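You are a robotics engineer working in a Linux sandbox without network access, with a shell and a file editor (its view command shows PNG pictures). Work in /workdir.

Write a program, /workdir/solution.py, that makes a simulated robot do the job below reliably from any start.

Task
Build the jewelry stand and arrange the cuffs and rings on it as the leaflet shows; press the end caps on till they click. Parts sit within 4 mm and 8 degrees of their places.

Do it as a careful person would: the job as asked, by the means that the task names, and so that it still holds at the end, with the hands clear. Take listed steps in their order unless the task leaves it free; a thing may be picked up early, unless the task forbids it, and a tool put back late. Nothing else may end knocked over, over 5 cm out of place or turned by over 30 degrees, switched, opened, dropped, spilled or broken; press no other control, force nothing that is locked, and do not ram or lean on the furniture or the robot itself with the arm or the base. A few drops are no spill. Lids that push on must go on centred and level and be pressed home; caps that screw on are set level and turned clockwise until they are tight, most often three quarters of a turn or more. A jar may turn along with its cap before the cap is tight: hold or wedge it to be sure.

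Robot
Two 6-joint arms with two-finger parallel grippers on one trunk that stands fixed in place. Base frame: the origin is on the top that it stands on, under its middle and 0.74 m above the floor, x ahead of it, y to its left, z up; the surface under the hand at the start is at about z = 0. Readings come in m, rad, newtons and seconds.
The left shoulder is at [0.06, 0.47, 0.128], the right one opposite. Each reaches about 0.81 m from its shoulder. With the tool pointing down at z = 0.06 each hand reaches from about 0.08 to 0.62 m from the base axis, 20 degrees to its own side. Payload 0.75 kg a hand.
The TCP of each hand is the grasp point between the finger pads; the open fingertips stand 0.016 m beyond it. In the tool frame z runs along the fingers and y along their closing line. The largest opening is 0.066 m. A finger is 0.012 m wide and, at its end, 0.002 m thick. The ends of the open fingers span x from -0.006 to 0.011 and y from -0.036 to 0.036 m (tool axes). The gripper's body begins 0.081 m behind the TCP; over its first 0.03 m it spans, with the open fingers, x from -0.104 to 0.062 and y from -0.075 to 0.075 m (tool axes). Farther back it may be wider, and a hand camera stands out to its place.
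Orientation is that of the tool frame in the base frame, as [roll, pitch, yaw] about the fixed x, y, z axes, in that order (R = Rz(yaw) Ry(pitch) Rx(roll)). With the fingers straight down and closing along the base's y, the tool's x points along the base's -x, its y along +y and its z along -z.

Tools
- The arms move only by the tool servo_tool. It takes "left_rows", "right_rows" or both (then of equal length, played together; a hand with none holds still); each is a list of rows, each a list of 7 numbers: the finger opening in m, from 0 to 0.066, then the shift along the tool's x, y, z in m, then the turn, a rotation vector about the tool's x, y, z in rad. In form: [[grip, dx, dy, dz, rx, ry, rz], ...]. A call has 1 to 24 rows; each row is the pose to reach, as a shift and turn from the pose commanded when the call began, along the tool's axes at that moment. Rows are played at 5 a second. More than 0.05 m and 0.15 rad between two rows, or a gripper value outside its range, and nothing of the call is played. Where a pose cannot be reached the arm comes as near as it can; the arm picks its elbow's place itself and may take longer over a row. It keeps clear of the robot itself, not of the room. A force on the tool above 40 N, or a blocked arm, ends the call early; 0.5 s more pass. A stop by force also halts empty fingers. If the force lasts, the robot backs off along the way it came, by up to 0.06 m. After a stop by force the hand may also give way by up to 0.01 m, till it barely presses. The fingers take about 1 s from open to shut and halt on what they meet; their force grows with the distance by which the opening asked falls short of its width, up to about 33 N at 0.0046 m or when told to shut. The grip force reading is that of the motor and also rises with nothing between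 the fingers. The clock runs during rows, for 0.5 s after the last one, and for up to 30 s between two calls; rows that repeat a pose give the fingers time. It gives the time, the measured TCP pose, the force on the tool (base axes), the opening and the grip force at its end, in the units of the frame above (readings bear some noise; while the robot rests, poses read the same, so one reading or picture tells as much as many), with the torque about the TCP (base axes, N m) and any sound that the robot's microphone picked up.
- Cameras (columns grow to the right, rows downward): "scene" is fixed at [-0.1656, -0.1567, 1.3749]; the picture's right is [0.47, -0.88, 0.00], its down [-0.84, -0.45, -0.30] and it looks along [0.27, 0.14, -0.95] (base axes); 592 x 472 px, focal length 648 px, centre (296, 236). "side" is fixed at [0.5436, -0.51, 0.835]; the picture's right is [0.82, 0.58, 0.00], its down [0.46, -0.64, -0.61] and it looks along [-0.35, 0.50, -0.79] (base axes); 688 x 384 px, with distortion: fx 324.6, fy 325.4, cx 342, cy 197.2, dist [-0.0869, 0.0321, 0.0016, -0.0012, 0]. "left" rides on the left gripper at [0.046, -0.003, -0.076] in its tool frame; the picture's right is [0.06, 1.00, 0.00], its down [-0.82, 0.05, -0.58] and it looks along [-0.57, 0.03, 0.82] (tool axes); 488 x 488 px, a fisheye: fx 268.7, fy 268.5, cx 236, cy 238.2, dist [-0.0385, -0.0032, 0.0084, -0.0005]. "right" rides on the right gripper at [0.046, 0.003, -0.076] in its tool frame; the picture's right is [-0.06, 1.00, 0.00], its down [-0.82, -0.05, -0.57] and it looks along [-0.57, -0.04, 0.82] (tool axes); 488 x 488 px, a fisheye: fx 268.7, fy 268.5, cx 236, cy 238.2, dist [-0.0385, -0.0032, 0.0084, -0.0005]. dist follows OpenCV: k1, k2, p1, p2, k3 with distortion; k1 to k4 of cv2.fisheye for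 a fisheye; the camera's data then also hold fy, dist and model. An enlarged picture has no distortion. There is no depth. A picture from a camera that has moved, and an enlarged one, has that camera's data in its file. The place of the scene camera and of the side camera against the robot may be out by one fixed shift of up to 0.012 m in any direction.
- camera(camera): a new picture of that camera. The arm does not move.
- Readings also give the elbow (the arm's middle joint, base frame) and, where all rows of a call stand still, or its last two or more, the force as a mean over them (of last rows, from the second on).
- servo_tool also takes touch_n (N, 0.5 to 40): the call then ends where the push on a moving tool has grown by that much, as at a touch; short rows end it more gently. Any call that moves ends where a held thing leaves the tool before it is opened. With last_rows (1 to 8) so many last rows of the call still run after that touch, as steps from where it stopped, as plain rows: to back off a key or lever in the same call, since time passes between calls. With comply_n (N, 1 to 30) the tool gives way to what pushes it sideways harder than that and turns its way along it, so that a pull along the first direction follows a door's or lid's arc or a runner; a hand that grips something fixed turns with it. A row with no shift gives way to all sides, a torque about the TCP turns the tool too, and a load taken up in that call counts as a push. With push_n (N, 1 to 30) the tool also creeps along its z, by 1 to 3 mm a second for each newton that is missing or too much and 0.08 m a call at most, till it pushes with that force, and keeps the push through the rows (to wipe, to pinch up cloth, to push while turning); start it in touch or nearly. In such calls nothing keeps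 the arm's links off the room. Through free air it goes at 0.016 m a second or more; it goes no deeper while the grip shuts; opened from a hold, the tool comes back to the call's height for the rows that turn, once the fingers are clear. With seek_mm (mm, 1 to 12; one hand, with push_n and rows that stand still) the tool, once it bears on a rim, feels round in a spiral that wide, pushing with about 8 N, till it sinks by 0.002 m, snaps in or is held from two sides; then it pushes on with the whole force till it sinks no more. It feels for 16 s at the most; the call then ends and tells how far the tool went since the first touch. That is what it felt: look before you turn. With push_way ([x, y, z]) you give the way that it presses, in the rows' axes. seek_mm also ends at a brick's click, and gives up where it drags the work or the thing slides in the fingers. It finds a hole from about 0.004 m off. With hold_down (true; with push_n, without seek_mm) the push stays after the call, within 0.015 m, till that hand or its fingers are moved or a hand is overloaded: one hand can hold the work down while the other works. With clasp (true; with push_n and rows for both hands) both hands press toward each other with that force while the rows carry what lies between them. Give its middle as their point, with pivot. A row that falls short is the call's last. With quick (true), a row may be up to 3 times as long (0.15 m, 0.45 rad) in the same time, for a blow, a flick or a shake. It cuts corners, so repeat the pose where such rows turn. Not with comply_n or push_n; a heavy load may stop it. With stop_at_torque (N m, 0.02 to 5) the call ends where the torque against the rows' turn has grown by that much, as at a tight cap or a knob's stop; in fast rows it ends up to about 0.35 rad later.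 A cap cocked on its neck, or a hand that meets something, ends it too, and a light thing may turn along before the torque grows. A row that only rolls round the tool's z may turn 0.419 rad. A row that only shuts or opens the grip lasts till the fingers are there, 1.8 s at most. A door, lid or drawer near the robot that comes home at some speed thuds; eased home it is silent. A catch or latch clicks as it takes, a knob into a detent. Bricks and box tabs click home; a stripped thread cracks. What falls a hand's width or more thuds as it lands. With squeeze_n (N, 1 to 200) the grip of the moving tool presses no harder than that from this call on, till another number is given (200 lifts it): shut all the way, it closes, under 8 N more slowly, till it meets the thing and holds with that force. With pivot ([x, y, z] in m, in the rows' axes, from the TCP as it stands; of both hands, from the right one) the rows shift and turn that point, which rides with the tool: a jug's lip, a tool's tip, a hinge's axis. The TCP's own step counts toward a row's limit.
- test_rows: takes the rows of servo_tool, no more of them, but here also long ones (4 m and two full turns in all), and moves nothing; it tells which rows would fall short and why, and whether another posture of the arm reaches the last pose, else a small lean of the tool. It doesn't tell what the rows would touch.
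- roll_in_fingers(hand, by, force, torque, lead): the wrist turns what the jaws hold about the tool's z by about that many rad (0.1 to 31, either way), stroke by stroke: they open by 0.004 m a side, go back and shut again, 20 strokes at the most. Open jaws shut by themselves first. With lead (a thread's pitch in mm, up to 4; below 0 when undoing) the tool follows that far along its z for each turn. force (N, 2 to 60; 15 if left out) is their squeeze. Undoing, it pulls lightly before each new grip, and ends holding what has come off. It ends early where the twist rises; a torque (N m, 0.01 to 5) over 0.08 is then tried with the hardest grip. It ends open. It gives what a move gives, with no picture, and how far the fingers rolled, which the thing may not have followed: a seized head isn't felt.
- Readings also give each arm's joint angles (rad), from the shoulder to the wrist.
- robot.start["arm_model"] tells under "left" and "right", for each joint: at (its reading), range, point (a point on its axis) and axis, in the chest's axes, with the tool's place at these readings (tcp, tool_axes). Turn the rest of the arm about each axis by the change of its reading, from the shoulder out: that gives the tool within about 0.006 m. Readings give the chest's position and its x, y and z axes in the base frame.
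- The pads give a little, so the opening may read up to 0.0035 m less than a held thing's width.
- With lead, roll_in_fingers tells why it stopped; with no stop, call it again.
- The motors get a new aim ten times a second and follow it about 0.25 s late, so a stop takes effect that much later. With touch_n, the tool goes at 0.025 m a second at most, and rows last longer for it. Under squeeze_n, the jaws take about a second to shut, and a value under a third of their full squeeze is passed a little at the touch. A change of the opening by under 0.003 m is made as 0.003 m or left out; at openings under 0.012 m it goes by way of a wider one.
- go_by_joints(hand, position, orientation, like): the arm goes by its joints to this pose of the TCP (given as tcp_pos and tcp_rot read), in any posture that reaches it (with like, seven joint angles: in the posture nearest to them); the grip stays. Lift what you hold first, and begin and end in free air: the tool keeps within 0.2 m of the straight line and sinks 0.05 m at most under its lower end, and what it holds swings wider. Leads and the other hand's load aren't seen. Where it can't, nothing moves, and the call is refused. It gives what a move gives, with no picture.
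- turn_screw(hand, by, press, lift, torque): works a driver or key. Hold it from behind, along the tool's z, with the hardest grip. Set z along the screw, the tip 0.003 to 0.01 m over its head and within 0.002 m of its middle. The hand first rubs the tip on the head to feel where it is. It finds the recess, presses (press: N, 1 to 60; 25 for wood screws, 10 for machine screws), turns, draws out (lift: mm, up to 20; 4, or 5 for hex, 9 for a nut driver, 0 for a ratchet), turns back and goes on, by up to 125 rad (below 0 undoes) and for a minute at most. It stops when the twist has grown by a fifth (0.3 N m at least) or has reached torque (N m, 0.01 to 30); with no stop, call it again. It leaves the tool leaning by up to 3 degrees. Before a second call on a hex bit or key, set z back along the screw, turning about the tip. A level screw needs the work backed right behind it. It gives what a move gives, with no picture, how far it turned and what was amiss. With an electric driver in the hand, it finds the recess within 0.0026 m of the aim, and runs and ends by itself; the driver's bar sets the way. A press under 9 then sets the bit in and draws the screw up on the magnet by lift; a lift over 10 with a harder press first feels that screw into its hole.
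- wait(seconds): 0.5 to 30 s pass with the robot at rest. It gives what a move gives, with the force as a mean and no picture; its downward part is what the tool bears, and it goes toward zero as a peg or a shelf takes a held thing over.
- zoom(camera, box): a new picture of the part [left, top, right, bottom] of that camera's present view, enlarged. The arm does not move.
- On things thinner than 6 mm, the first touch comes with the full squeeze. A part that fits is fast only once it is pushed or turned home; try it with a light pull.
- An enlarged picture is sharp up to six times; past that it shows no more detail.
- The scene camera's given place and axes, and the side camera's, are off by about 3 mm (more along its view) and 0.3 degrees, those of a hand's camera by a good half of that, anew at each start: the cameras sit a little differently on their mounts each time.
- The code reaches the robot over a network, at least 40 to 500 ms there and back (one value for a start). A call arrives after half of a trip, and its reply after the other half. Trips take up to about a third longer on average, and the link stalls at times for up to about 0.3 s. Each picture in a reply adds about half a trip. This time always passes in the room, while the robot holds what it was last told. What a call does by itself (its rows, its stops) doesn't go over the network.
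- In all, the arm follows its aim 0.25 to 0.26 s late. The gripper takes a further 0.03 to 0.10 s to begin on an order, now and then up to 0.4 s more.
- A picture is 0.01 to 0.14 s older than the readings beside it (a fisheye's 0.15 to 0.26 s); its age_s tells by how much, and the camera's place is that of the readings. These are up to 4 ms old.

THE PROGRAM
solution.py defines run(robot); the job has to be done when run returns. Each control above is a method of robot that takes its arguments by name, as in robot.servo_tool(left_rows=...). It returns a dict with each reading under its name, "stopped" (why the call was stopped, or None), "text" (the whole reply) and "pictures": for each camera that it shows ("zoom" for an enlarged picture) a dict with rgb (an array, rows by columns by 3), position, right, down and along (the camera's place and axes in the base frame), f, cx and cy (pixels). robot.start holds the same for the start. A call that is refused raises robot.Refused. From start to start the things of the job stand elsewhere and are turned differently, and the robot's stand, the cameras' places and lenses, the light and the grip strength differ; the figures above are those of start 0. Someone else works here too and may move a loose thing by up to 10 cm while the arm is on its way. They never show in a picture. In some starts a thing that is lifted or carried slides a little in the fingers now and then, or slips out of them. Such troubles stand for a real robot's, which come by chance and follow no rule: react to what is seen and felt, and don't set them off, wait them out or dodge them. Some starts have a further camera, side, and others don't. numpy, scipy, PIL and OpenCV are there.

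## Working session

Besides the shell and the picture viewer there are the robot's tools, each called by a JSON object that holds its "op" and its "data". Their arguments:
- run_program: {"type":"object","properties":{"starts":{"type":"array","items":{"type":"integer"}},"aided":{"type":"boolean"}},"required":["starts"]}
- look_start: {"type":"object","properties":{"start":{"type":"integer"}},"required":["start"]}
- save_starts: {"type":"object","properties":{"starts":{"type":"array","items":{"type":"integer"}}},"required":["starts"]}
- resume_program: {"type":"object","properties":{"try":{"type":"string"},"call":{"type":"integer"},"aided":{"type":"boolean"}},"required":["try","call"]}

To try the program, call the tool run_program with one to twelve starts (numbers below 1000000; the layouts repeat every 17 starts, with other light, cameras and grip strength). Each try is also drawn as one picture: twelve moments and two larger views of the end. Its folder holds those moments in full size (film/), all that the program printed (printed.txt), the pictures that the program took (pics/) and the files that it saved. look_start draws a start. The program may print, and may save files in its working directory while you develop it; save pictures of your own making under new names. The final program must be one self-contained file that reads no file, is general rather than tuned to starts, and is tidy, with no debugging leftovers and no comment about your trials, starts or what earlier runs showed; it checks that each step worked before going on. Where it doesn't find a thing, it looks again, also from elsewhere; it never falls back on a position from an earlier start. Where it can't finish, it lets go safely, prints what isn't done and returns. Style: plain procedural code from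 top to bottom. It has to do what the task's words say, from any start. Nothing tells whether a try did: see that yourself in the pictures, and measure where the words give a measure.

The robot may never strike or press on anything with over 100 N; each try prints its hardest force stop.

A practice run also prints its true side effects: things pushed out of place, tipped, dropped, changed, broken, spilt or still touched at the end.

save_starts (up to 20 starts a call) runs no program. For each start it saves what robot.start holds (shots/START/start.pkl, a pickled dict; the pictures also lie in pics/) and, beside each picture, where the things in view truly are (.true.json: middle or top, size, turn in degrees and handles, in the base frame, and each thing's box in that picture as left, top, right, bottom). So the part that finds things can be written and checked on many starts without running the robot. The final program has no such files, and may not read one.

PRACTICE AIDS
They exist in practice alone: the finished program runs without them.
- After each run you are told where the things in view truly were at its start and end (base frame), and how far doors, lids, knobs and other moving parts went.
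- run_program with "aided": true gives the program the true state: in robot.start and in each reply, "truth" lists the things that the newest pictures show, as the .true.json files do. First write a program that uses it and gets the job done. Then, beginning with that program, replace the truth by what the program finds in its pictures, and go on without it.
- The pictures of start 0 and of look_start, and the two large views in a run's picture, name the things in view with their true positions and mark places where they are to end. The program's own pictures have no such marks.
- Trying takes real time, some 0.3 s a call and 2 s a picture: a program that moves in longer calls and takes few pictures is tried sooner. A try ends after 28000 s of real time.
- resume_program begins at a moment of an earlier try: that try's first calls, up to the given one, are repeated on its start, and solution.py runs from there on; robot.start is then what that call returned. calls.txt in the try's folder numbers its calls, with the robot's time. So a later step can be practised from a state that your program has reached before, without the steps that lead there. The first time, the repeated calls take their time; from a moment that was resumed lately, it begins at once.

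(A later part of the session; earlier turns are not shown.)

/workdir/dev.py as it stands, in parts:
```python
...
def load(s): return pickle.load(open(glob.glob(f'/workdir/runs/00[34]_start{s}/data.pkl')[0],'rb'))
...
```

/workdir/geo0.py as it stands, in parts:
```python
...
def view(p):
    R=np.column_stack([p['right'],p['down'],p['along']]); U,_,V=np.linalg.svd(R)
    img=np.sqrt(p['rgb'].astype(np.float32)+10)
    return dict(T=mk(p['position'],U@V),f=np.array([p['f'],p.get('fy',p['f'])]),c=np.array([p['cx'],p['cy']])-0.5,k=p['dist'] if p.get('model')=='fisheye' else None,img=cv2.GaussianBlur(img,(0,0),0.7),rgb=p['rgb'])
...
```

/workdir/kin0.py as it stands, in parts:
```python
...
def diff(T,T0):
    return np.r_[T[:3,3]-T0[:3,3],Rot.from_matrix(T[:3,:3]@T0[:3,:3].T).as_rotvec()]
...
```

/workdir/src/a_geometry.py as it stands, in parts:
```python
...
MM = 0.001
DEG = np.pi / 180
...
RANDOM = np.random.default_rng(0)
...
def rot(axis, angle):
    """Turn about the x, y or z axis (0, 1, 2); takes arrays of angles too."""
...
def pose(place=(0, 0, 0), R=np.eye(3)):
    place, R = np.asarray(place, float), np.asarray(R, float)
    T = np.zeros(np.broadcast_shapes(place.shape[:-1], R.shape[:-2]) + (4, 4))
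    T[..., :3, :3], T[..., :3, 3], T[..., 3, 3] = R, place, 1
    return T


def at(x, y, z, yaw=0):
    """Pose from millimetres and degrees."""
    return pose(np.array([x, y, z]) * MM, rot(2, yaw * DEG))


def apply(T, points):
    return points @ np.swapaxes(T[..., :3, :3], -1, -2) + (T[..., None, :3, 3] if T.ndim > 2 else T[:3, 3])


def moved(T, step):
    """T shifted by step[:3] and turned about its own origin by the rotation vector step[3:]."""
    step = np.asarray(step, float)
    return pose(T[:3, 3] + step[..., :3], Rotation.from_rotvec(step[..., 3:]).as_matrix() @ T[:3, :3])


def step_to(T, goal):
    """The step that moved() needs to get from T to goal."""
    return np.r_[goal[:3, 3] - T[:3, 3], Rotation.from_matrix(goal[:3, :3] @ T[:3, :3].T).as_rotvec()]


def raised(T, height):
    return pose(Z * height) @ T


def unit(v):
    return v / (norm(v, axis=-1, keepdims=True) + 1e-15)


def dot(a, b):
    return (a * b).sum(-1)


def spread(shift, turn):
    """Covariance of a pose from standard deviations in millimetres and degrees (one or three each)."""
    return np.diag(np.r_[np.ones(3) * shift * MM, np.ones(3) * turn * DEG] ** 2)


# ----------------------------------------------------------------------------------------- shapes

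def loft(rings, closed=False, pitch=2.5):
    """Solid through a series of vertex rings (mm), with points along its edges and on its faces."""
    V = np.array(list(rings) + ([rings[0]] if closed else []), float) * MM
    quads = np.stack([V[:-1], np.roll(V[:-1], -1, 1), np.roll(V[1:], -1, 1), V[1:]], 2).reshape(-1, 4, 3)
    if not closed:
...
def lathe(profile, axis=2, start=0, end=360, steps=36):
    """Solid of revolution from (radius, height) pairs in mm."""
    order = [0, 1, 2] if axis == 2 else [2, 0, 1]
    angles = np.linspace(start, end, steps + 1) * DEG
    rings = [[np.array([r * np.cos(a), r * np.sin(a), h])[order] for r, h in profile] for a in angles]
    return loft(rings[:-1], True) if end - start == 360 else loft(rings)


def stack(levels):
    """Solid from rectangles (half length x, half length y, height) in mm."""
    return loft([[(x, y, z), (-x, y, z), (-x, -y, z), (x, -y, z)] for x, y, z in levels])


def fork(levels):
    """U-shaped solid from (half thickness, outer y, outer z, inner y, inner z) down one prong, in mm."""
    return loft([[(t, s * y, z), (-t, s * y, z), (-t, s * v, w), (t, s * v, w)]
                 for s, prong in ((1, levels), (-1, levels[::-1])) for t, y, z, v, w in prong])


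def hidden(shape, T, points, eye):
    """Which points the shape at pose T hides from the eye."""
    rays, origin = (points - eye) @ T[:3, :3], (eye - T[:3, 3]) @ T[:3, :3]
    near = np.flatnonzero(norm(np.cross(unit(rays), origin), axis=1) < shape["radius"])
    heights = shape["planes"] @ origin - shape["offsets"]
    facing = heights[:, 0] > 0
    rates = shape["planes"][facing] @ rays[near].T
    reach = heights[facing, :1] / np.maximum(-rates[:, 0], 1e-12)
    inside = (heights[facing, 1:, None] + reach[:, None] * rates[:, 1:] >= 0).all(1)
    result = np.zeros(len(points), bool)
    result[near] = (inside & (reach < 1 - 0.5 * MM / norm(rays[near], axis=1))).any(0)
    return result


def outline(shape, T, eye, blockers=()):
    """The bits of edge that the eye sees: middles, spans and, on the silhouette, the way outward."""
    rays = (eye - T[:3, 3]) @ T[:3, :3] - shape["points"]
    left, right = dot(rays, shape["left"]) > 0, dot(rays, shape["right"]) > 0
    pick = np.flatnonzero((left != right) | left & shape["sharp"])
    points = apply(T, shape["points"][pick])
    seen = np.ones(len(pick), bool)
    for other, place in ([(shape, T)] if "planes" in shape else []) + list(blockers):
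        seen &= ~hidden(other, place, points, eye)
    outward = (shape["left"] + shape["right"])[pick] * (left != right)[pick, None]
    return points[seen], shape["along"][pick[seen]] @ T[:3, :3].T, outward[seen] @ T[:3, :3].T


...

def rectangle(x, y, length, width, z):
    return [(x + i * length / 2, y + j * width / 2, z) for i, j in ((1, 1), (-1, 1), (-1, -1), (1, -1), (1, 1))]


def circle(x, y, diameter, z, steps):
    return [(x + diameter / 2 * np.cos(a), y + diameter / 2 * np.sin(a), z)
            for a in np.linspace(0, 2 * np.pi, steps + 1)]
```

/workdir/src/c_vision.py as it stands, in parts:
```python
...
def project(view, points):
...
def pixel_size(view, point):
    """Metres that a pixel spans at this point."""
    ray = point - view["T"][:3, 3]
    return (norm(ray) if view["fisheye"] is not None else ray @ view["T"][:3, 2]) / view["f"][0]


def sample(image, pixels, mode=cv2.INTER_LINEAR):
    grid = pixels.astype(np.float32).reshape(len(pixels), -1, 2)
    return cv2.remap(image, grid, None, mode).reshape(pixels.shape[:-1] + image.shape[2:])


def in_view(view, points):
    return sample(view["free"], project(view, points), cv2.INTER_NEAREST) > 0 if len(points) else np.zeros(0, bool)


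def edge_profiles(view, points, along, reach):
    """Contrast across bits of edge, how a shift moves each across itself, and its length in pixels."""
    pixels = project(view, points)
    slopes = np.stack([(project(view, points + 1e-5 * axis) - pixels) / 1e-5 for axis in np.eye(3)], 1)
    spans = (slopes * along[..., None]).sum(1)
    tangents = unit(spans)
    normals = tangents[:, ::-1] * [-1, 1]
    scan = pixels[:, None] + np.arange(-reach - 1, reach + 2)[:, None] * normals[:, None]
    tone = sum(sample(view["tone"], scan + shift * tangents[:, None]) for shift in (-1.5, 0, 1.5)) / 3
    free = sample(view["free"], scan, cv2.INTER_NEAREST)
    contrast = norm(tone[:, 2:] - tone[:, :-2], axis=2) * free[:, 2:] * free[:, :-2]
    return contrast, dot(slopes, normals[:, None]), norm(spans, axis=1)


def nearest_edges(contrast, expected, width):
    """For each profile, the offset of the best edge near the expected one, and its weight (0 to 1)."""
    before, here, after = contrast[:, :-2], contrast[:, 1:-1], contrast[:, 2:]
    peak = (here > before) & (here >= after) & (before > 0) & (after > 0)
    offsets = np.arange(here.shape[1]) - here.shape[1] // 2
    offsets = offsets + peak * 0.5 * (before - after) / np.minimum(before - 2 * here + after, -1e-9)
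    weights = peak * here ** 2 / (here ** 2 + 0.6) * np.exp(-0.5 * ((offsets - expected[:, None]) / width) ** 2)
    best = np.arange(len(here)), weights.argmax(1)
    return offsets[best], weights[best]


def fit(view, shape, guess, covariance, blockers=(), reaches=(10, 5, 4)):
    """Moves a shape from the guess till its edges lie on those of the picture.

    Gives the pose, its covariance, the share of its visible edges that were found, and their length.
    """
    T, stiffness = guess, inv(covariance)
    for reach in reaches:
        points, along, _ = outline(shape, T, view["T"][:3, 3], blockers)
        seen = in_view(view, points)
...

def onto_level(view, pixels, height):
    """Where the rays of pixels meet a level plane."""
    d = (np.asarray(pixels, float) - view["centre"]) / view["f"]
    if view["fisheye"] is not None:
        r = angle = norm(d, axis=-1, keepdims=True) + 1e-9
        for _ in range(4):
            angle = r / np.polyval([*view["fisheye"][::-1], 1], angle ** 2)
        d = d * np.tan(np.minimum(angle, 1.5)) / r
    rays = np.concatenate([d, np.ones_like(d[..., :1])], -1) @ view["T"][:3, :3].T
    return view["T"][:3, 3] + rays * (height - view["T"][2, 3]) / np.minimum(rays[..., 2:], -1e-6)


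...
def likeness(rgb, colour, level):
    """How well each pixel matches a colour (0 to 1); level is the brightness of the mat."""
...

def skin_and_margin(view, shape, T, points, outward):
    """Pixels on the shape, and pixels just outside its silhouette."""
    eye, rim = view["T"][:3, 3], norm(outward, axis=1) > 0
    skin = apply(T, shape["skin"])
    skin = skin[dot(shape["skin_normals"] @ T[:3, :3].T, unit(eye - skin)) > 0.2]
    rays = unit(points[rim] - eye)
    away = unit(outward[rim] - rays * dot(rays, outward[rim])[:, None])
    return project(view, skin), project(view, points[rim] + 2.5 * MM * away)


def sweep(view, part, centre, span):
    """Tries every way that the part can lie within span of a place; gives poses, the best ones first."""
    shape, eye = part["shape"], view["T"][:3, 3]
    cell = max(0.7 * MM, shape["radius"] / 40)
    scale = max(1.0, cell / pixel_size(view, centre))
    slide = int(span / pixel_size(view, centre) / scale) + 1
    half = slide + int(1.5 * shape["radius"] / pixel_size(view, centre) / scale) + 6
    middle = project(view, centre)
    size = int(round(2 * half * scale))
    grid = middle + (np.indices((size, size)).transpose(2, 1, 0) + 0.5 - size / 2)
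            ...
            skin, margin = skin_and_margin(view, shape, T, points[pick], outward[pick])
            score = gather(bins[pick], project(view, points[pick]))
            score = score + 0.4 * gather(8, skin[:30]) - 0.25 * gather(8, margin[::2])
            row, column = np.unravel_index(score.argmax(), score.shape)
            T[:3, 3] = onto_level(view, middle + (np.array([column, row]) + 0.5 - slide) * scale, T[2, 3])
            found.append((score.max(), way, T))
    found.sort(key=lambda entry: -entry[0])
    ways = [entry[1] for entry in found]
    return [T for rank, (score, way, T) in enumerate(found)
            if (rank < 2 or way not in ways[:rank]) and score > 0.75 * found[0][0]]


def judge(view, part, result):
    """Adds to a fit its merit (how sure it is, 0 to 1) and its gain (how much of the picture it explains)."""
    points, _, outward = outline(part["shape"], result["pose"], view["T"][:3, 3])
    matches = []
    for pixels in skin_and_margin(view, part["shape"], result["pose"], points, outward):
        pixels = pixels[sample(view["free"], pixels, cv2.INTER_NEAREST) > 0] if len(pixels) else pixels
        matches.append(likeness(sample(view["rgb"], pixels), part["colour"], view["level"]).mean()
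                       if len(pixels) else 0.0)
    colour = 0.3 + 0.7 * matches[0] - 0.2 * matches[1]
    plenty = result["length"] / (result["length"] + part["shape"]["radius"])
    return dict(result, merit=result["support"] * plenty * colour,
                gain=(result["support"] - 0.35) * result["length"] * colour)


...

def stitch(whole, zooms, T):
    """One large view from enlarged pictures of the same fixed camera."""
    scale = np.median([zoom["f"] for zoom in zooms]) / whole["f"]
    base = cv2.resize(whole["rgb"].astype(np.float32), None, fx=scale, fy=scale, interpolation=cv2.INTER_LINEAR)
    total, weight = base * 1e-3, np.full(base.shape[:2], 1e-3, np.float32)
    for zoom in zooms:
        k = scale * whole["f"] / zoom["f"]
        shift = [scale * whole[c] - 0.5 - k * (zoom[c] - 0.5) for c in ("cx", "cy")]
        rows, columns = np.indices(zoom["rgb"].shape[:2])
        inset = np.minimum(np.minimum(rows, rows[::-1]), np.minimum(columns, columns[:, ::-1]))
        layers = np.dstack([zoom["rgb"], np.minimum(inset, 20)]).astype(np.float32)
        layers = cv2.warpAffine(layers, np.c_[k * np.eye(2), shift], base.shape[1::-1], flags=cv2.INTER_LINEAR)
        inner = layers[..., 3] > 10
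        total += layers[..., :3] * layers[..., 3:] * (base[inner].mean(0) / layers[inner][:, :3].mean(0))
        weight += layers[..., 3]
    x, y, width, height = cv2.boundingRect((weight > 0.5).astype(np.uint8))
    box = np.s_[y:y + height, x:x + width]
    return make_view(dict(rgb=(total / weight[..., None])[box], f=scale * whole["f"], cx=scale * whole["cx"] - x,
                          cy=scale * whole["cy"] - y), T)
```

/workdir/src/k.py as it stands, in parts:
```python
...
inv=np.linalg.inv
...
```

```bash
cd /workdir; export OMP_NUM_THREADS=1 OPENBLAS_NUM_THREADS=1; python3 cal1.py 2>&1 | grep -v '^     ' | awk '$3==2' | cut -c1-330; python3 - <<'E'
import pickle,numpy as np
from kin0 import *
np.set_printoptions(precision=1,suppress=True,linewidth=200)
C=pickle.load(open('runs/005_start4/cal.pkl','rb'))
S=[c for c in C if c['h']=='left' and c['tag'].startswith(('step','home'))]
print(S[0].keys())
for c in S[:20]: print(c['tag'],round(c['good'],2),(c['T'][:3,3]-S[0]['T'][:3,3])*1e3,(diff(c['Tt'],c['T'])-diff(S[0]['Tt'],S[0]['T']))*1e3)
E
```

```text
005_start0 left 2 21 off [-11.9   2.7 -22.7  46.1 -66.5  33.9] cam [-0.8  0.3  1.1  0.9 -2.4 -0.1] comp [ 0.  -0.6  0.8  5.8  9.  -0.2] base [-18.6   6.3   0.2   1.4  13.9   2.9] med [0.5 0.4 0.3 1.  2.6 1.7]
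005_start0 right 2 28 off [ -4.8  -3.7  47.3   6.6  34.3 -26.2] cam [-0.2 -0.9 -0.9  3.1  0.6 -0. ] comp [  0.   -0.9 -14.6  -0.5   7.5  14.5] base [  5.9  -2.7  -2.5 -10.2   8.1   1.7] med [0.4 0.8 0.5 1.6 2.4 0.8]
005_start4 left 2 28 off [-17.8  -7.3  16.5  57.2  19.    2.5] cam [-2.1  0.8  0.6  2.6  5.6 -0. ] comp [ 0.  -0.2 -2.6  1.7  2.2 -1.1] base [ 5.7  3.8  1.8 -2.9  4.2 -1.6] med [0.4 0.3 0.3 1.4 2.  1.4]
005_start4 right 2 27 off [  4.5   8.7 -73.1  -3.8 -48.1  24.2] cam [-0.7  0.4  0.1  1.7  2.5  0. ] comp [ 0.  -1.1 20.8  7.5 -7.1  4.2] base [-8.2  1.3  1.9  1.5  2.1 -2.1] med [0.4 0.9 0.9 1.9 3.1 1. ]
005_start8 left 2 27 off [ -19.9   -8.8 -124.3   61.7  -22.1  -64.2] cam [ 1.2  2.4 -1.8  0.4 -1.   0.1] comp [ -0.    1.4  37.1  11.8 -19.4 -23. ] base [-4.4  1.5  5.6 -4.   2.9  1.8] med [0.6 0.3 0.9 2.5 2.7 1.8]
005_start8 right 2 27 off [  6.4  -5.3   3.4 -19.5 -17.3  62.8] cam [ 1.4  1.1 -0.6 -0.3  0.2  0.1] comp [-0.  -0.5 -1.6 10.5  4.1 18.2] base [-5.8  2.4  1.3  0.5 10.6 -1.7] med [0.3 0.5 0.5 1.8 2.  1.2]
dict_keys(['h', 'tag', 'q', 'T', 'Tt', 'good', 'zoom'])
step0 0.88 [0. 0. 0.] [0. 0. 0. 0. 0. 0.]
step0 0.88 [ 6.8 -0.4 -0.7] [-0.6  0.4 -0.1 -2.6 -6.  -0.2]
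step0 0.89 [ 5.8 -0.5 -2.8] [ 0.3  0.6 -0.1 -2.1 -2.2  1. ]
step0 0.81 [-1.  -1.2 -7.7] [ 2.2 -0.2  0.5  4.9 12.   4.4]
step0 0.79 [-6.  -0.3 -7.2] [ 2.2 -0.7  0.4  6.6 15.4  3.6]
step0 0.74 [-11.5   0.5  -7.6] [ 2.7 -0.8  1.  10.4 21.5  5.4]
step0 0.74 [-11.6   1.2  -6.5] [ 2.  -0.6  0.7  8.3 19.2  5. ]
step0 0.86 [-6.9 -0.2 -1.1] [ 0.7 -0.4  0.4  3.5  6.7  1.6]
step1 0.85 [-3.8  1.5 -3.2] [ 0.8 -0.2  0.4  2.4  7.3  2.4]
step1 0.81 [-2.9  8.3 -7.3] [ 1.3 -1.  -0.1  4.6 13.5  4.7]
step1 0.83 [-2.9  8.4 -5.4] [ 0.9 -0.2  0.3  3.  10.2  3.7]
step1 0.88 [-1.8  3.2 -1.7] [ 1.2  0.4 -0.2  0.4  3.2  2.7]
step1 0.87 [-2.5 -3.1 -1.1] [0.4 0.5 0.3 1.2 2.4 0.6]
step1 0.88 [-2.3 -8.6 -0.5] [0.4 0.5 0.1 1.8 2.2 0. ]
step1 0.85 [-2.8 -8.7 -4.3] [ 1.3 -0.4  0.6  3.8  7.9  1.5]
step1 0.79 [-4.8 -2.7 -8.1] [ 1.8 -0.9  1.   6.9 15.5  3.4]
step2 0.8 [-5.8 -0.6 -7. ] [ 1.7 -0.6  0.5  6.  14.   3.4]
step2 0.88 [-5.7 -0.7  1.6] [ 0.1  0.2 -0.   0.6  0.9  0.3]
step2 0.88 [-4.5 -2.1 -0.9] [0.9 0.  0.4 1.8 4.1 1. ]
step2 0.82 [-4.5 -1.9 -5.8] [ 1.6 -0.2  0.9  4.6 11.4  2.8]
```

```bash
cd /workdir; export OMP_NUM_THREADS=1 OPENBLAS_NUM_THREADS=1; cat cal0.py; grep -n "def diff" -A3 kin0.py;  python3 - <<'E'
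import pickle,numpy as np
from kin0 import *
np.set_printoptions(precision=1,suppress=True,linewidth=200)
for run,h in (('005_start4','left'),('005_start0','right')):
  C=pickle.load(open(f'runs/{run}/cal.pkl','rb'))
  S=[c for c in C if c['h']==h and c['tag'].startswith(('step','home'))]
  print(S[0]['q'])
  for c in S[:12]: print(c['tag'],round(c['good'],2),diff(c['T'],S[0]['T'])*1e3,diff(c['Tt'],S[0]['Tt'])*1e3,(c['q']-S[0]['q'])*1e3)
E
```

```text
from ba import *
import sys
par=pickle.load(open('ba.pkl','rb'))[0]
P,D=model(par)
def mask(v,u):
    g=cv2.dilate((cv2.GaussianBlur(v['rgb'],(0,0),1.5).max(2)<42).astype(np.uint8),np.ones((9,9)))
    i=np.clip(np.rint(u).astype(int),0,487); return g[i[:,1],i[:,0]]==0
for run in sys.argv[1:]:
    d=pickle.load(open(f'runs/{run}/data.pkl','rb')); O=origin(d['start']['truth'])
    out=[];ims=[]
    for e in d['log']:
        if not e['pics']: continue
        for p in e['pics']:
            v=view(p); v['T'][:3,3]-=O
            best=max([locate(v,P,D,0.008,0.05,mask,Rs=(40,14,5,4)) for _ in range(2)],key=lambda v:v['q'])
            h=e['h']; T=pose(e['r'],h); T[:3,3]-=O
            Tt=best['T']@np.linalg.inv(v['T'])@T
            q=np.array(e['r'][h+'_joint angles'])[IDX]
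            E=diff(Tt,T)
            if run==sys.argv[1]: print(h[0],e['tag'],'z' if v['k'] is None else 'f','q%.2f n%d'%(best['q'],best['n']),(E*1e3).round(1),'tool',(T[:3,:3].T@E[3:]*1e3).round(1),q)
            Tt[:3,3]+=O;T[:3,3]+=O
            out.append(dict(h=h,tag=e['tag'],q=q,T=T,Tt=Tt,good=best['q'],zoom=v['k'] is None)); ims.append(draw(best,P))
    pickle.dump(out,open(f'runs/{run}/cal.pkl','wb'))
mont(ims[:24:4],'v/m.png',3)
23:def diff(T,T0):
24-    return np.r_[T[:3,3]-T0[:3,3],Rot.from_matrix(T[:3,:3]@T0[:3,:3].T).as_rotvec()]
25-def ik(A,T,q):
26-    q=np.array(q,float)
[ 1.1  0.5  1.1 -0.1  1.5  1. ]
step0 0.88 [0. 0. 0. 0. 0. 0.] [0. 0. 0. 0. 0. 0.] [0. 0. 0. 0. 0. 0.]
step0 0.88 [ 6.8 -0.4 -0.7 -1.   0.1 -0. ] [ 6.2  0.  -0.8 -3.6 -6.  -0.1] [-12.  14. -22.   0.   7. -11.]
step0 0.89 [ 5.8 -0.5 -2.8  3.2  1.7  0.1] [ 6.1  0.1 -2.9  1.1 -0.5  1. ] [-10.  16. -17.   2.   2.  -9.]
step0 0.81 [-1.  -1.2 -7.7 12.8  7.8  0.5] [ 1.2 -1.4 -7.2 17.5 20.2  3.5] [ 2. 14.  0.  2. -3.  3.]
step0 0.79 [-6.  -0.3 -7.2 13.8  7.7  0.6] [-3.8 -1.  -6.8 20.1 23.5  2.6] [11.  4. 18.  2. -7. 12.]
step0 0.74 [-11.5   0.5  -7.6  12.8   7.8   0.5] [-8.8 -0.3 -6.6 22.9 29.8  4.1] [ 19. -10.  42.   2. -17.  22.]
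step0 0.74 [-11.6   1.2  -6.5  14.    9.7   0.5] [-9.6  0.6 -5.8 22.  29.4  3.8] [ 19. -12.  41.   2. -12.  22.]
step0 0.86 [-6.9 -0.2 -1.1  5.3  2.5  1.2] [-6.2 -0.6 -0.7  8.8  9.4  2.2] [12. -9. 16.  2. -3. 12.]
step1 0.85 [-3.8  1.5 -3.2  3.4  3.7  0.1] [-3.   1.3 -2.8  5.7 11.1  2.1] [  4.  -9.  25.   2. -12.   5.]
step1 0.81 [-2.9  8.3 -7.3 12.8  7.8  0.5] [-1.6  7.3 -7.4 17.2 21.7  3.8] [ -3. -23.  60.   2. -24.   0.]
step1 0.83 [-2.9  8.4 -5.4 10.7  7.   1.4] [-2.   8.2 -5.1 13.6 17.5  4. ] [ -3. -24.  56.   2. -19.  -2.]
step1 0.88 [-1.8  3.2 -1.7  5.4  4.5  1.2] [-0.6  3.6 -1.9  5.9  7.8  3.4] [ -2. -10.  21.   2.  -7.   1.]
[0.8 0.2 1.6 0.4 1.  0.6]
step0 0.78 [0. 0. 0. 0. 0. 0.] [0. 0. 0. 0. 0. 0.] [0. 0. 0. 0. 0. 0.]
step0 0.8 [ 6.4 -0.3 -0.4 -2.   1.  -1.9] [ 6.7 -0.6 -0.5 -1.3  0.3 -3.3] [-11.  14. -17.   0.   7.  -7.]
step0 0.76 [ 7.   0.1 -0.7  0.  -1.  -3. ] [ 7.3 -0.4 -0.8  0.4 -1.5 -4.3] [-11.  15. -17.   0.   2.  -5.]
step0 0.75 [ 1.7  0.3 -4.6 -5.1  3.9 -2.8] [ 2.4 -0.2 -4.4 -5.1  6.5 -3.9] [-2. 10.  2.  0. -7.  0.]
step0 0.77 [-4.4  0.2 -3.6 -4.   1.9 -2.8] [-3.5 -0.4 -3.4 -4.3  5.3 -4.1] [  8.  -6.  21.  -2. -15.   9.]
step0 0.7 [-11.3   0.4  -4.3  -5.    1.9  -3.8] [-10.9  -0.4  -4.2  -5.4   2.1  -5.6] [ 22. -18.  41.  -4. -28.  18.]
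step0 0.71 [-12.2  -0.4  -3.9  -7.1   5.8   0.3] [-11.4  -1.   -3.7  -7.6   8.4  -0.9] [ 21. -20.  42.  -4. -22.  18.]
step0 0.75 [-4.7 -0.6 -0.2 -2.  -1.  -1.9] [-3.9 -1.3  0.1 -2.6  0.7 -3.1] [  8. -13.  20.  -4. -12.   9.]
step1 0.76 [-1.5  2.5  3.1  0.1 -3.  -3. ] [-1.1  2.   3.1 -0.2 -3.  -4.1] [ 8. -2. -5. -7. -1. 16.]
step1 0.66 [-1.4  7.3  5.4  0.  -1.  -5. ] [ 1.2  6.8  5.5 -0.2 12.7 -6.2] [ 15.   7. -26. -14.   7.  32.]
step1 0.77 [-1.1  7.7  4.7  1.1 -6.  -2. ] [-0.6  6.9  4.6  0.8 -6.4 -3.4] [ 15.   7. -24. -12.   2.  26.]
step1 0.79 [-1.9  2.8 -2.7 -5.   0.9  0.2] [-1.2  2.3 -2.7 -5.4  3.3 -1. ] [10.  7.  0. -5. -7.  9.]
```

```bash
cd /workdir; python3 - <<'E'
import re
def sub(path,a,b):
    s=open(path).read(); assert s.count(a)==1,(path,a,s.count(a)); open(path,'w').write(s.replace(a,b))
A='src/a_geometry.py'
sub(A,'''    return pose(T[:3, 3] + step[..., :3], Rotation.from_rotvec(step[..., 3:]).as_matrix() @ T[:3, :3])''',
'''    return pose(T[..., :3, 3] + step[..., :3], Rotation.from_rotvec(step[..., 3:]).as_matrix() @ T[..., :3, :3])''')
sub(A,'''    return pose(Z * height) @ T
''','''    return pose(np.multiply.outer(height, Z)) @ T
''')
sub(A,'''    return np.diag(np.r_[np.ones(3) * shift * MM, np.ones(3) * turn * DEG] ** 2)
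''','''    return np.diag(np.r_[np.ones(3) * shift * MM, np.ones(3) * turn * DEG] ** 2)


def carried(covariance, offset):
    """The covariance of a rigid body's pose, taken at a point that lies at an offset."""
    lever = np.eye(6)
    lever[:3, 3:] = np.cross(offset, np.eye(3))
    return lever @ covariance @ lever.T
''')
sub(A,'''    near = np.flatnonzero(norm(np.cross(unit(rays), origin), axis=1) < shape["radius"])
    heights''','''    near = np.flatnonzero(origin @ origin - (unit(rays) @ origin) ** 2 < shape["radius"] ** 2)
    result = np.zeros(len(points), bool)
    if not len(near):
        return result
    heights''')
sub(A,'''    result = np.zeros(len(points), bool)
    result[near]''','''    result[near]''')
s=open(A).read()
i=s.index('def outline('); j=s.index('def rectangle(')
s=s[:i]+'''def unhidden(points, eye, blockers):
    seen = np.ones(len(points), bool)
    for shape, T in blockers:
        seen &= ~hidden(shape, T, points, eye)
    return seen


def outline(shape, T, eye, blockers=()):
    """The bits of edge that the eye sees: middles, spans and, on the silhouette, the way outward."""
    pick, outward = np.arange(len(shape["points"])), 0 * shape["points"]
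    if "planes" in shape:
        rays = (eye - T[:3, 3]) @ T[:3, :3] - shape["points"]
        left, right = dot(rays, shape["left"]) > 0, dot(rays, shape["right"]) > 0
        pick, outward = pick[(left != right) | left & shape["sharp"]], shape["left"] + shape["right"]
        outward[left == right] = 0
        blockers = [(shape, T), *blockers]
    pick = pick[unhidden(apply(T, shape["points"][pick]), eye, blockers)]
    return apply(T, shape["points"][pick]), shape["along"][pick] @ T[:3, :3].T, outward[pick] @ T[:3, :3].T


def lines(paths, pitch):
    """Edges that lie on no modelled solid, from paths of corners in mm."""
    edges = []
    for path in paths:
        for a, b in zip(np.array(path[:-1], float), np.array(path[1:], float)):
            count = max(1, round(norm(b - a) / pitch))
            edges += [(a + (b - a) * (i + 0.5) / count, (b - a) / count) for i in range(count)]
    points, along = np.swapaxes(edges, 0, 1) * MM
    return dict(points=points, along=along)


def lattice(xs, ys, zs):
    """Points in mm on a grid; each axis is given as (first, last, count)."""
    return np.stack(np.meshgrid(*(np.linspace(*span) for span in (xs, ys, zs))), -1).reshape(-1, 3) * MM


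'''+s[j:]
open(A,'w').write(s)
E
cat > src/b_world.py <<'E'


# -------------------------------------------------------------------------------------- the world

def solid(x, y, z, size, R=np.eye(3)):
    """An obstacle in mm: a box of three half sizes, or a cylinder of radius and half length."""
    return pose(np.array([x, y, z]) * MM, R), np.array(size) * MM


def ground_block(x, y, length, width, top):
    return solid(x, y, top / 2, (length / 2, width / 2, top / 2))


PLATE_TOP, POCKET_FLOOR, STAND_X = 29, 14, 35
BLOCKS = [(0, 0, 150, 230, PLATE_TOP), (75, 227.5, 60, 125, 27), (75, -207.5, 40, 100, 27)]
GROUND = [ground_block(72.5, 0, 521, 776, 9)] + [ground_block(*block) for block in BLOCKS]
GROUND += [ground_block(x, y, 8, 12, 13) for x in (-30.5, 1.2) for y in (185.2, 305.3)]
LEAFLET = pose(np.array([129, 0, 9]) * MM, rot(1, 29 * DEG)) @ at(10, 0, 170)
SOCKETS, CONE_HOLES, RECESS = [(STAND_X, -86), (STAND_X, 86)], [(-42, -25), (-42, -80)], (-36, 60)
UPRIGHT_STORE, CONE_STORE = [(75, 190), (75, 265)], [(75, -180), (75, -235)]
FIXTURE = lines(
    [rectangle(*block) for block in BLOCKS] + [rectangle(72.5, 0, 509, 764, 9)]
    + [rectangle(x, y, 37.6, 17.6, PLATE_TOP) for x, y in SOCKETS]
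    + [rectangle(x, y, 37.6, 17.6, 27) for x, y in UPRIGHT_STORE]
    + [circle(x, y, 16.2, PLATE_TOP, 16) for x, y in CONE_HOLES] + [circle(*RECESS, 52.6, PLATE_TOP, 36)], 5)
SCREENS = [(stack([(length / 2 - 1, width / 2 - 1, 9), (length / 2 - 1, width / 2 - 1, top - 0.2)]), at(x, y, 0))
           for x, y, length, width, top in BLOCKS] + [(stack([(12, 215, -170), (12, 215, 175)]), LEAFLET)]

ON_SIDE, ON_FACE, OVER = rot(0, np.pi / 2), rot(1, np.pi / 2), rot(0, np.pi)
HALF_TURN = np.array([np.eye(3), rot(2, np.pi)])
ROUND = rot(2, np.arange(24) * 15 * DEG)

# Each kind of part: its shape, its hull as obstacles, the turns that leave it the same, the ways it can
# lie (the usual one first, each with the range and step of its heading in degrees), the pockets that it
# may stand in, and its holds (closing axis, width, height on the part, how far the tips may reach past).
KINDS = dict(
    upright=dict(shape=fork([(7.9, 17.9, 54.9, 7.2, 54.9), (7.9, 17.9, 52.7, 5, 52.7),
                             (7.9, 17.9, -53.7, 5, 22.9), (7.9, 16.7, -54.9, 5, 22.9)]),
                 hull=[solid(0, 0, 0, (8, 18, 55))], same=HALF_TURN,
                 lies=[(np.eye(3), 180, 10), (ON_FACE, 360, 6), (ON_SIDE, 360, 6), (OVER, 180, 10)],
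                 pockets=[at(x, y, POCKET_FLOOR + 55, 90) for x, y in UPRIGHT_STORE],
                 holds=[("y", 36, 30, (8, 2)), ("y", 36, 10, (8, 2)), ("x", 16, 10, (8, 2))]),
    bar=dict(shape=lathe([(0, -92.7), (3.9, -92.7), (3.9, -76), (16, -76), (16, 76), (3.9, 76), (3.9, 92.7),
                          (0, 92.7)], axis=0),
             hull=[solid(0, 0, 0, (16, 76), ON_FACE), solid(0, 0, 0, (4, 93), ON_FACE)],
             same=np.array([R @ S for R in rot(0, np.arange(24) * 15 * DEG) for S in HALF_TURN]),
             lies=[(np.eye(3), 180, 4)], holds=[("y", 32, 0, (11, 6))]),
    cap=dict(shape=stack([(0, 0, 7), (10.7, 20.7, 7), (10.7, 20.7, -7), (8.4, 18.4, -7), (8.4, 18.4, 3), (0, 0, 3)]),
             hull=[solid(0, 0, 0, (11, 21, 7))], same=HALF_TURN,
             lies=[(np.eye(3), 180, 10), (OVER, 180, 10), (ON_FACE, 360, 12), (ON_SIDE, 360, 15)],
             holds=[("x", 22, 0, (4.5, 3, 1)), ("y", 42, 0, (4.5, 3, 1))]),
    cuff=dict(shape=lathe([(28, -7.8), (28, 7.8), (25.5, 7.8), (25.5, -7.8)], axis=0, start=-43, end=223, steps=38),
              hull=[solid(0, 0, 0, (28, 8), ON_FACE)], same=HALF_TURN,
              lies=[(np.eye(3), 180, 7.5), (ON_FACE, 360, 15), (OVER, 180, 7.5)], holds=[("y", 56, 0, (8, 3))]),
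    cone=dict(shape=lathe([(0, -33), (6.5, -33), (7.5, -32), (7.5, 11), (1.9, 33), (0, 33)], steps=24),
              hull=[solid(0, 0, 0, (7.5, 33))], same=ROUND, lies=[(ON_FACE, 360, 10), (np.eye(3), 1, 1)],
              pockets=[at(x, y, POCKET_FLOOR + 33) for x, y in CONE_STORE], holds=[("y", 15, 0, (8, 2))]),
    ring=dict(shape=lathe([(10.9, -4.5), (10.9, 4.5), (9.1, 4.5), (9.1, -4.5)]),
              hull=[solid(0, 0, 0, (11, 4.5))], same=np.r_[ROUND, ROUND @ OVER],
              lies=[(np.eye(3), 1, 1), (ON_FACE, 180, 15)], holds=[("y", 22, 0, (2.7, 1.2, -0.3))]),
    dish=dict(shape=lathe([(0, -13), (25, -13), (25, 12.3), (22, 12.3), (22, -9.5), (0, -9.5)]),
              hull=[solid(0, 0, 0, (25, 13))], same=ROUND,
              lies=[(np.eye(3), 1, 1), (OVER, 1, 1), (ON_FACE, 360, 15)], holds=[("y", 50, 4, (5, 2, 0))]))

# Each colour: a path in the plane of (red against green, yellow against blue), its width, and the
# range of its brightness against that of the mat.
COLOURS = dict(
    walnut=([(0.27, 0.25), (0.48, 0.6)], 0.07, (0.0, 1.6)),
    velvet=([(0.28, 0.0), (0.8, 0.0)], 0.08, (0.3, 1.6)),
    gold=([(0.0, 0.3), (0.14, 0.62), (0.24, 0.8), (0.4, 1.35)], 0.08, (0.0, 9)),
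    teal=([(-0.35, -0.17), (-1.4, -0.7)], 0.12, (0.0, 9)),
    green=([(-0.3, -0.1), (-0.3, 0.1), (-0.85, 0.2)], 0.12, (0.0, 9)),
    red=([(0.5, 0.15), (0.9, 0.45), (1.4, 0.65)], 0.13, (0.0, 9)),
    pink=([(0.14, 0.02), (0.6, 0.13)], 0.06, (0.8, 9)),
    black=([(-0.02, -0.12), (0.13, 0.16)], 0.06, (0.0, 0.65)),
    silver=([(-0.04, -0.1), (0.15, 0.22)], 0.06, (0.85, 9)))

# The parts, the most striking ones first.
PARTS = ["velvet bar", "pink dish", "teal cuff", "green ring", "red ring", "walnut upright", "walnut upright",
         "walnut cone", "walnut cone", "gold cuff", "gold cap", "gold cap", "gold ring", "black cuff",
         "silver cuff", "silver ring"]

# The leaflet's steps in their order: the part, its place, how far above that (mm) it first meets
# something, and the earlier steps whose parts it goes onto.
STEPS = ([("walnut upright", at(x, y, POCKET_FLOOR + 55, 90), 15, []) for x, y in SOCKETS]
         + [("velvet bar", at(STAND_X, 0, 96, 90), 44, [0, 1])]
         + [("gold cap", at(x, y, 121, 90), 10, [k]) for k, (x, y) in enumerate(SOCKETS)]
         + [(colour + " cuff", at(STAND_X, y, 86.5, 90), 45, [2])
            for colour, y in (("gold", 54), ("silver", 18), ("black", -18), ("teal", -54))]
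         + [("walnut cone", at(x, y, POCKET_FLOOR + 33), 15, []) for x, y in CONE_HOLES]
         + [(colour + " ring", at(*CONE_HOLES[k], PLATE_TOP + z), 55.5 - z, [9 + k])
            for colour, k, z in (("gold", 0, 4.5), ("silver", 1, 4.5), ("red", 0, 13.5), ("green", 1, 13.5))]
         + [("pink dish", at(*RECESS, 34), 8, [])])


def distance(obstacle, points):
    """Signed distance of points from an obstacle."""
    T, size = obstacle
    d = np.abs((points - T[:3, 3]) @ T[:3, :3])
    if len(size) == 2:
        d = np.stack([np.hypot(d[..., 0], d[..., 1]), d[..., 2]], -1)
    d = d - size
    return norm(np.maximum(d, 0), axis=-1) + np.minimum(d.max(-1), 0)


def hull(part, T=None):
    return [((part["pose"] if T is None else T) @ place, size) for place, size in part["hull"]]


def blockers_of(parts, but=None):
    return SCREENS + [(part["shape"], part["pose"]) for part in parts if part is not but and part["pose"] is not None]


def ground_height(points, inset=MM):
    height = np.zeros(points.shape[:-1])
    for T, size in GROUND:
        height[(np.abs(points[..., :2] - T[:2, 3]) < size[:2] - inset).all(-1)] = 2 * size[2]
    return height


def set_down(shape, T, height):
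    """T shifted up or down so that the lowest point of the shape is at this height."""
    return raised(T, height - apply(T, shape["points"])[:, 2].min())


def settled(shape, T, inset):
    """T tilted and lowered as the shape would come to rest on the steps of the ground."""
    points = shape["points"][::1 + len(shape["points"]) // 800]
    tilts = np.array([(0, 0, 0, a, b, 0) for a in (0, -1, 1, -2, 2) for b in (0, -1, 1, -2, 2)], float)
    for size in (8, 8, 4, 2, 1, 0.5):
        trials = moved(T, tilts * size * DEG)
        places = apply(trials, points)
        lifts = (ground_height(places, inset) - places[..., 2]).max(1)
        T = raised(trials[lifts.argmin()], lifts.min())
    return T


def nearest_alike(part, T, wanted):
    """Of the poses in which the part looks as it does at T, the one that is turned least from wanted."""
    turns = T[:3, :3] @ part["same"]
    return pose(T[:3, 3], turns[dot(turns, wanted[:3, :3]).sum(1).argmax()])
E
python3 - <<'E'
def sub(path,a,b):
    s=open(path).read(); assert s.count(a)==1,(path,a,s.count(a)); open(path,'w').write(s.replace(a,b))
C='/workdir/src/c_vision.py'
s=open(C).read()
i=s.index('def edge_profiles('); j=s.index('def nearest_edges(')
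s=s[:i]+'''def cover(view, image, points, rim=1):
    """Clears the pixels that the convex hull of some points takes up."""
    corners = cv2.convexHull(np.clip(project(view, points), -9000, 9000).astype(np.int32))
    cv2.fillConvexPoly(image, corners, 0)
    cv2.polylines(image, [corners], True, 0, rim)


def edge_frames(view, points, along):
    """For bits of edge: their pixels, tangents and lengths, and how a shift moves each across itself."""
    pixels = project(view, points)
    slopes = np.stack([(project(view, points + 1e-5 * axis) - pixels) / 1e-5 for axis in np.eye(3)], 1)
    spans = (slopes * along[..., None]).sum(1)
    return pixels, unit(spans), norm(spans, axis=1), dot(slopes, (unit(spans)[:, ::-1] * [-1, 1])[:, None])


def contrast_across(view, pixels, tangents, reach):
    scan = pixels[:, None] + np.arange(-reach - 1, reach + 2)[:, None] * (tangents[:, ::-1] * [-1, 1])[:, None]
    tone = sum(sample(view["tone"], scan + shift * tangents[:, None]) for shift in (-1.5, 0, 1.5)) / 3
    free = sample(view["free"], scan, cv2.INTER_NEAREST)
    return norm(tone[:, 2:] - tone[:, :-2], axis=2) * free[:, 2:] * free[:, :-2]


'''+s[j:]
i=s.index('def fit('); j=s.index('def onto_level(')
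s=s[:i]+'''def fit(view, shape, guess, covariance, blockers=()):
    """Moves a shape from the guess till its edges lie on those of the picture.

    Gives the pose, its covariance, the share of its visible edges that were found (support), that share
    in the direction where it is least (weakest), and the length of the visible edges.
    """
    T, stiffness, reach = guess, inv(covariance), None
    while reach != 4:
        points, along, _ = outline(shape, T, view["T"][:3, 3], blockers)
        seen = in_view(view, points)
        if seen.sum() < 8:
            return dict(pose=guess, covariance=covariance, support=0.0, weakest=0.0, length=0.0)
        pixels, tangents, spans, slopes = edge_frames(view, points[seen], along[seen])
        J = np.c_[slopes, np.cross(points[seen] - T[:3, 3], slopes)]
        shares = np.minimum(spans, 6) / np.minimum(spans, 6).sum()
        reach = max(4, int(reach / 2.5)) if reach else int(np.clip(3 * np.sqrt(dot(J @ covariance, J) @ shares), 5, 60))
        contrast = contrast_across(view, pixels, tangents, reach)
        back, step = step_to(T, guess), np.zeros(6)
        if reach > 5:
            reward = cv2.GaussianBlur(contrast ** 2 / (contrast ** 2 + 1.5), (0, 1), reach / 14)
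            cloud = inv(stiffness + J.T @ (J * shares[:, None]) * 9 / reach ** 2)
            for _ in range(7):
                trials = np.r_[[step], RANDOM.multivariate_normal(step, cloud, 500, method="cholesky")]
                offsets = np.clip(np.rint(trials @ J.T).astype(int) + reach, 0, 2 * reach)
                scores = 60 * reward[np.arange(len(J)), offsets] @ shares
                best = trials[np.argsort(dot((trials - back) @ stiffness, trials - back) / 2 - scores)[:20]]
                step, cloud = best[0], 0.3 * cloud + 0.9 * np.cov(best.T)
        trust = shares * min(300, spans.sum() / 2)
        for width in (2.0, 1.5, 1.0, 1.0):
            offsets, weights = nearest_edges(contrast, J @ step, width)
            information = stiffness + J.T @ (J * (trust * weights)[:, None])
            step = np.linalg.solve(information, stiffness @ back + J.T @ (trust * weights * offsets))
        T = moved(T, step)
    sectors = shares * (tangents @ rot(2, np.arange(8) * np.pi / 8)[:, :2, 0].T).T ** 6
    return dict(pose=T, covariance=inv(information), support=weights @ shares,
                weakest=((sectors @ weights + 0.02 * weights @ shares) / (sectors.sum(1) + 0.02)).min(),
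                length=spans.sum() * pixel_size(view, T[:3, 3]))


'''+s[j:]
i=s.index('def skin_and_margin('); j=s.index('def sweep(')
s=s[:i]+'''def skin_and_margin(view, shape, T, points, outward, blockers=()):
    """Pixels on the shape, and pixels just outside its silhouette."""
    eye, rim = view["T"][:3, 3], norm(outward, axis=1) > 0
    skin = apply(T, shape["skin"])
    skin = skin[(dot(shape["skin_normals"] @ T[:3, :3].T, unit(eye - skin)) > 0.2) & unhidden(skin, eye, blockers)]
    rays = unit(points[rim] - eye)
    away = unit(outward[rim] - rays * dot(rays, outward[rim])[:, None])
    return project(view, skin), project(view, points[rim] + 2.5 * MM * away)


'''+s[j:]
sub_=lambda a,b:(s.count(a)==1 or 1/0) and s.replace(a,b)
s=sub_('''    """Tries every way that the part can lie within span of a place; gives poses, the best ones first."""''','''    """Tries every way that the part can lie within span of a place; gives the best ways and poses."""''')
s=sub_('''    return [T for rank, (score, way, T) in enumerate(found)''','''    return [(way, T) for rank, (score, way, T) in enumerate(found)''')
i=s.index('def judge('); j=s.index('def stitch(')
s=s[:i]+'''def judged_fit(view, part, guess, covariance, blockers):
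    """A fit with its merit (how sure it is, 0 to 1) and its gain (how much of the picture it explains)."""
    shape = part["shape"]
    result = fit(view, shape, guess, covariance, blockers)
    points, _, outward = outline(shape, result["pose"], view["T"][:3, 3], blockers)
    matches = []
    for pixels in skin_and_margin(view, shape, result["pose"], points, outward, blockers):
        pixels = pixels[sample(view["free"], pixels, cv2.INTER_NEAREST) > 0] if len(pixels) else pixels
        matches.append(likeness(sample(view["rgb"], pixels), part["colour"], view["level"]).mean()
                       if len(pixels) else 0.0)
    colour = 0.3 + 0.7 * matches[0] - 0.2 * matches[1]
    support = (result["support"] + result["weakest"]) / 2
    return dict(result, merit=support * colour * result["length"] / (result["length"] + shape["radius"]),
                gain=(support - 0.3) * np.sqrt(result["length"]) * colour)


def fits_lying(view, part, T, blockers):
    """Fits of a part that lies near T: one for each way in which it may rest on the steps of the ground."""
    shape, results = part["shape"], []
    heights = np.unique(ground_height(apply(T, shape["points"] * 1.2)))
    uneven = len(heights) > 1
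    guesses = []
    for height, inset in [(height, inset * MM) for height in heights for inset in (1.5, -1.5)]:
        guess = set_down(shape, T, height)
        guess[:3, 3] = onto_level(view, project(view, T[:3, 3]), guess[2, 3])
        guess = settled(shape, guess, inset) if uneven else guess
        guess[:3, 3] = onto_level(view, project(view, T[:3, 3]), guess[2, 3])
        if all(np.abs(guess - other)[2].max() > 0.003 for other in guesses):
            guesses.append(guess)
    for guess in guesses:
        tilt = 2.5 if uneven else 0.7
        result = judged_fit(view, part, guess, spread((2, 2, 0.4), (tilt, tilt, 6)), blockers)
        results.append(dict(result, slack=spread((1, 1, 2), (6, 6, 2)) if uneven else spread((1, 1, 0.3), (1, 1, 2))))
    return results


def unexplained_edges(view, known):
    """Edge strength all over the picture, without the fixture and the parts that are known."""
    tone = view["tone"]
    strength = dot(*[cv2.Sobel(tone, -1, 1, 0) / 4] * 2) + dot(*[cv2.Sobel(tone, -1, 0, 1) / 4] * 2)
    strength = strength / (strength + 3) * cv2.erode(view["free"], np.ones((5, 5)))
    pixels = np.indices(strength[::4, ::4].shape).transpose(1, 2, 0)[..., ::-1] * 4
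    places = onto_level(view, pixels, 15 * MM)
    rims = np.min([np.abs(distance((T, size * [1, 1, 9]), places)) for T, size in GROUND], 0) < 9 * MM
    weight = np.where(rims | (ground_height(places) > 20 * MM), 0.4, 1.0)
    strength *= cv2.resize(weight, strength.shape[::-1], interpolation=cv2.INTER_NEAREST)
    for part in known:
        cover(view, strength, apply(part["pose"], part["shape"]["points"] * 1.05), 5)
    return strength


def is_taken(part, T, others):
    """Whether another part lies at T, or the part was looked for there in vain."""
    points = apply(T, part["shape"]["points"][::5])
    return (any((distance(obstacle, points) < 0.5 * MM).mean() > 0.2 for other in others for obstacle in hull(other))
            or any(norm(T[:3, 3] - place) < 10 * MM for place in part["ruled out"]))


def search(view, parts, least):
    """Looks all over a picture for the parts whose pose isn't known, and notes those of enough merit."""
    known = [part for part in parts if part["pose"] is not None]
    edges = unexplained_edges(view, known)
    small = cv2.resize(view["rgb"], None, fx=0.5, fy=0.5, interpolation=cv2.INTER_AREA)
    for part in [part for part in parts if part["pose"] is None]:
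        radius, blockers = part["shape"]["radius"], blockers_of(known)
        results = [dict(judged_fit(view, part, T, spread(0.7, 2), blockers), slack=spread((1, 1, 0.3), 1))
                   for T in part.get("pockets", []) if not is_taken(part, T, known)]
        results = [dict(result, gain=2 * result["gain"]) for result in results]
        match = likeness(small, part["colour"], view["level"])
        evidence = match * cv2.resize(cv2.dilate(edges, np.ones((3, 3))), match.shape[::-1])
        size = radius / pixel_size(view, onto_level(view, np.array(edges.shape[::-1]) / 2, 0)) / 2
        evidence = cv2.GaussianBlur(evidence, (0, 0), 0.6 * size)
        strongest = evidence.max()
        for _ in range(14):
            row, column = np.unravel_index(evidence.argmax(), evidence.shape)
            if evidence[row, column] <= strongest * (0.7 if any(r["merit"] > 0.45 for r in results) else 0.12):
                break
            cv2.circle(evidence, (int(column), int(row)), int(1.3 * size) + 1, 0, -1)
            centre = onto_level(view, [2 * column + 0.5, 2 * row + 0.5], 9 * MM + min(radius / 2, 20 * MM))
            for way, T in sweep(view, part, centre, 0.8 * radius + 3 * MM):
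                results += [dict(result, gain=result["gain"] * (0.85 if way else 1))
                            for result in fits_lying(view, part, T, blockers)
                            if not is_taken(part, result["pose"], known)]
        enough = max([least] + [0.7 * result["merit"] for result in results])
        results = [result for result in results if result["merit"] > enough]
        if results:
            best = max(results, key=lambda result: result["gain"])
            part.update(pose=best["pose"], slack=best["slack"], merit=best["merit"])
            known.append(part)
            cover(view, edges, apply(part["pose"], part["shape"]["points"] * 1.05), 5)


'''+s[j:]
s=sub_('''dict(rgb=(total / weight[..., None])[box], f=scale * whole["f"], cx=scale * whole["cx"] - x,
                          cy=scale * whole["cy"] - y), T)''','''dict(rgb=np.minimum(total / weight[..., None], 255)[box], f=scale * whole["f"],
                          cx=scale * whole["cx"] - x, cy=scale * whole["cy"] - y), T)''')
open(C,'w').write(s)
E
python3 - <<'E'
import pickle,numpy as np
for s in (0,5,11):
    st=pickle.load(open(f'/workdir/shots/{s}/start.pkl','rb')); print([j['point'] for j in st['arm_model']['left']['joints']] if 'joints' in st['arm_model']['left'] else st['arm_model']['left'].keys(), st['chest position'])
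d=pickle.load(open('/workdir/runs/003_start0/data.pkl','rb')); print(d.keys()); t=[t for t in d['tiles'] if t][0]; print({k:(v.shape if k=='rgb' else v) for k,v in t.items()})
L=pickle.load(open('/workdir/runs/009_start1/data.pkl','rb'))['log']; print(L[-1][3]['text'])
E
```

```text
dict_keys(['at', 'range', 'point', 'axis', 'slides', 'tcp', 'tool_axes']) [-0.0001, -0.0001, 0.1281]
dict_keys(['at', 'range', 'point', 'axis', 'slides', 'tcp', 'tool_axes']) [0.0001, -0.0001, 0.128]
dict_keys(['at', 'range', 'point', 'axis', 'slides', 'tcp', 'tool_axes']) [-0.0, -0.0003, 0.1279]
dict_keys(['truth', 'scene', 'leaf', 'plate', 'tiles', 'parts'])
{'position': array([-0.1656, -0.1567,  1.3749]), 'right': array([ 0.475, -0.88 ,  0.   ]), 'down': array([-0.8384, -0.4526, -0.3036]), 'along': array([ 0.2672,  0.1442, -0.9528]), 'f': 1918.3, 'cx': -110.1, 'cy': -125.4, 'age_s': 0.078, 'rgb': (472, 592, 3)}
clock: 104.4
left_tcp_pos: [0.2799, 0.4704, 0.3266]
left_tcp_rot: [-3.14, -0.012, 3.142]
left_contact_force: [0.2, -1.1, -0.8]
left_wrist_torque: [0.0, -0.01, 0.02]
left_opening: 0.066
left_grip_force: 0.1
left_joint angles: [-0.003, -0.396, 0.0, 1.632, 0.002, 1.918, -0.003]
left_elbow: [-0.0008, 0.4699, 0.428]
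right_tcp_pos: [0.3797, -0.0501, 0.1329]
right_tcp_rot: [-3.112, -0.023, -3.14]
right_contact_force: [2.6, 5.0, -0.1]
right_wrist_torque: [-0.03, -0.01, 0.01]
right_opening: 0.066
right_grip_force: 0.0
right_joint angles: [0.92, 0.682, 0.0, 0.857, 0.0, 1.639, 0.916]
right_elbow: [0.2031, -0.2829, 0.3228]
right joints allow a turn about the tool's z of: [2.094, -3.84]
chest position: [-0.0002, -0.0, 0.128]
chest axes: [[1.0, 0.0, 0.0], [0.0, 1.0, 0.0], [0.0, 0.0, 1.0]]
```

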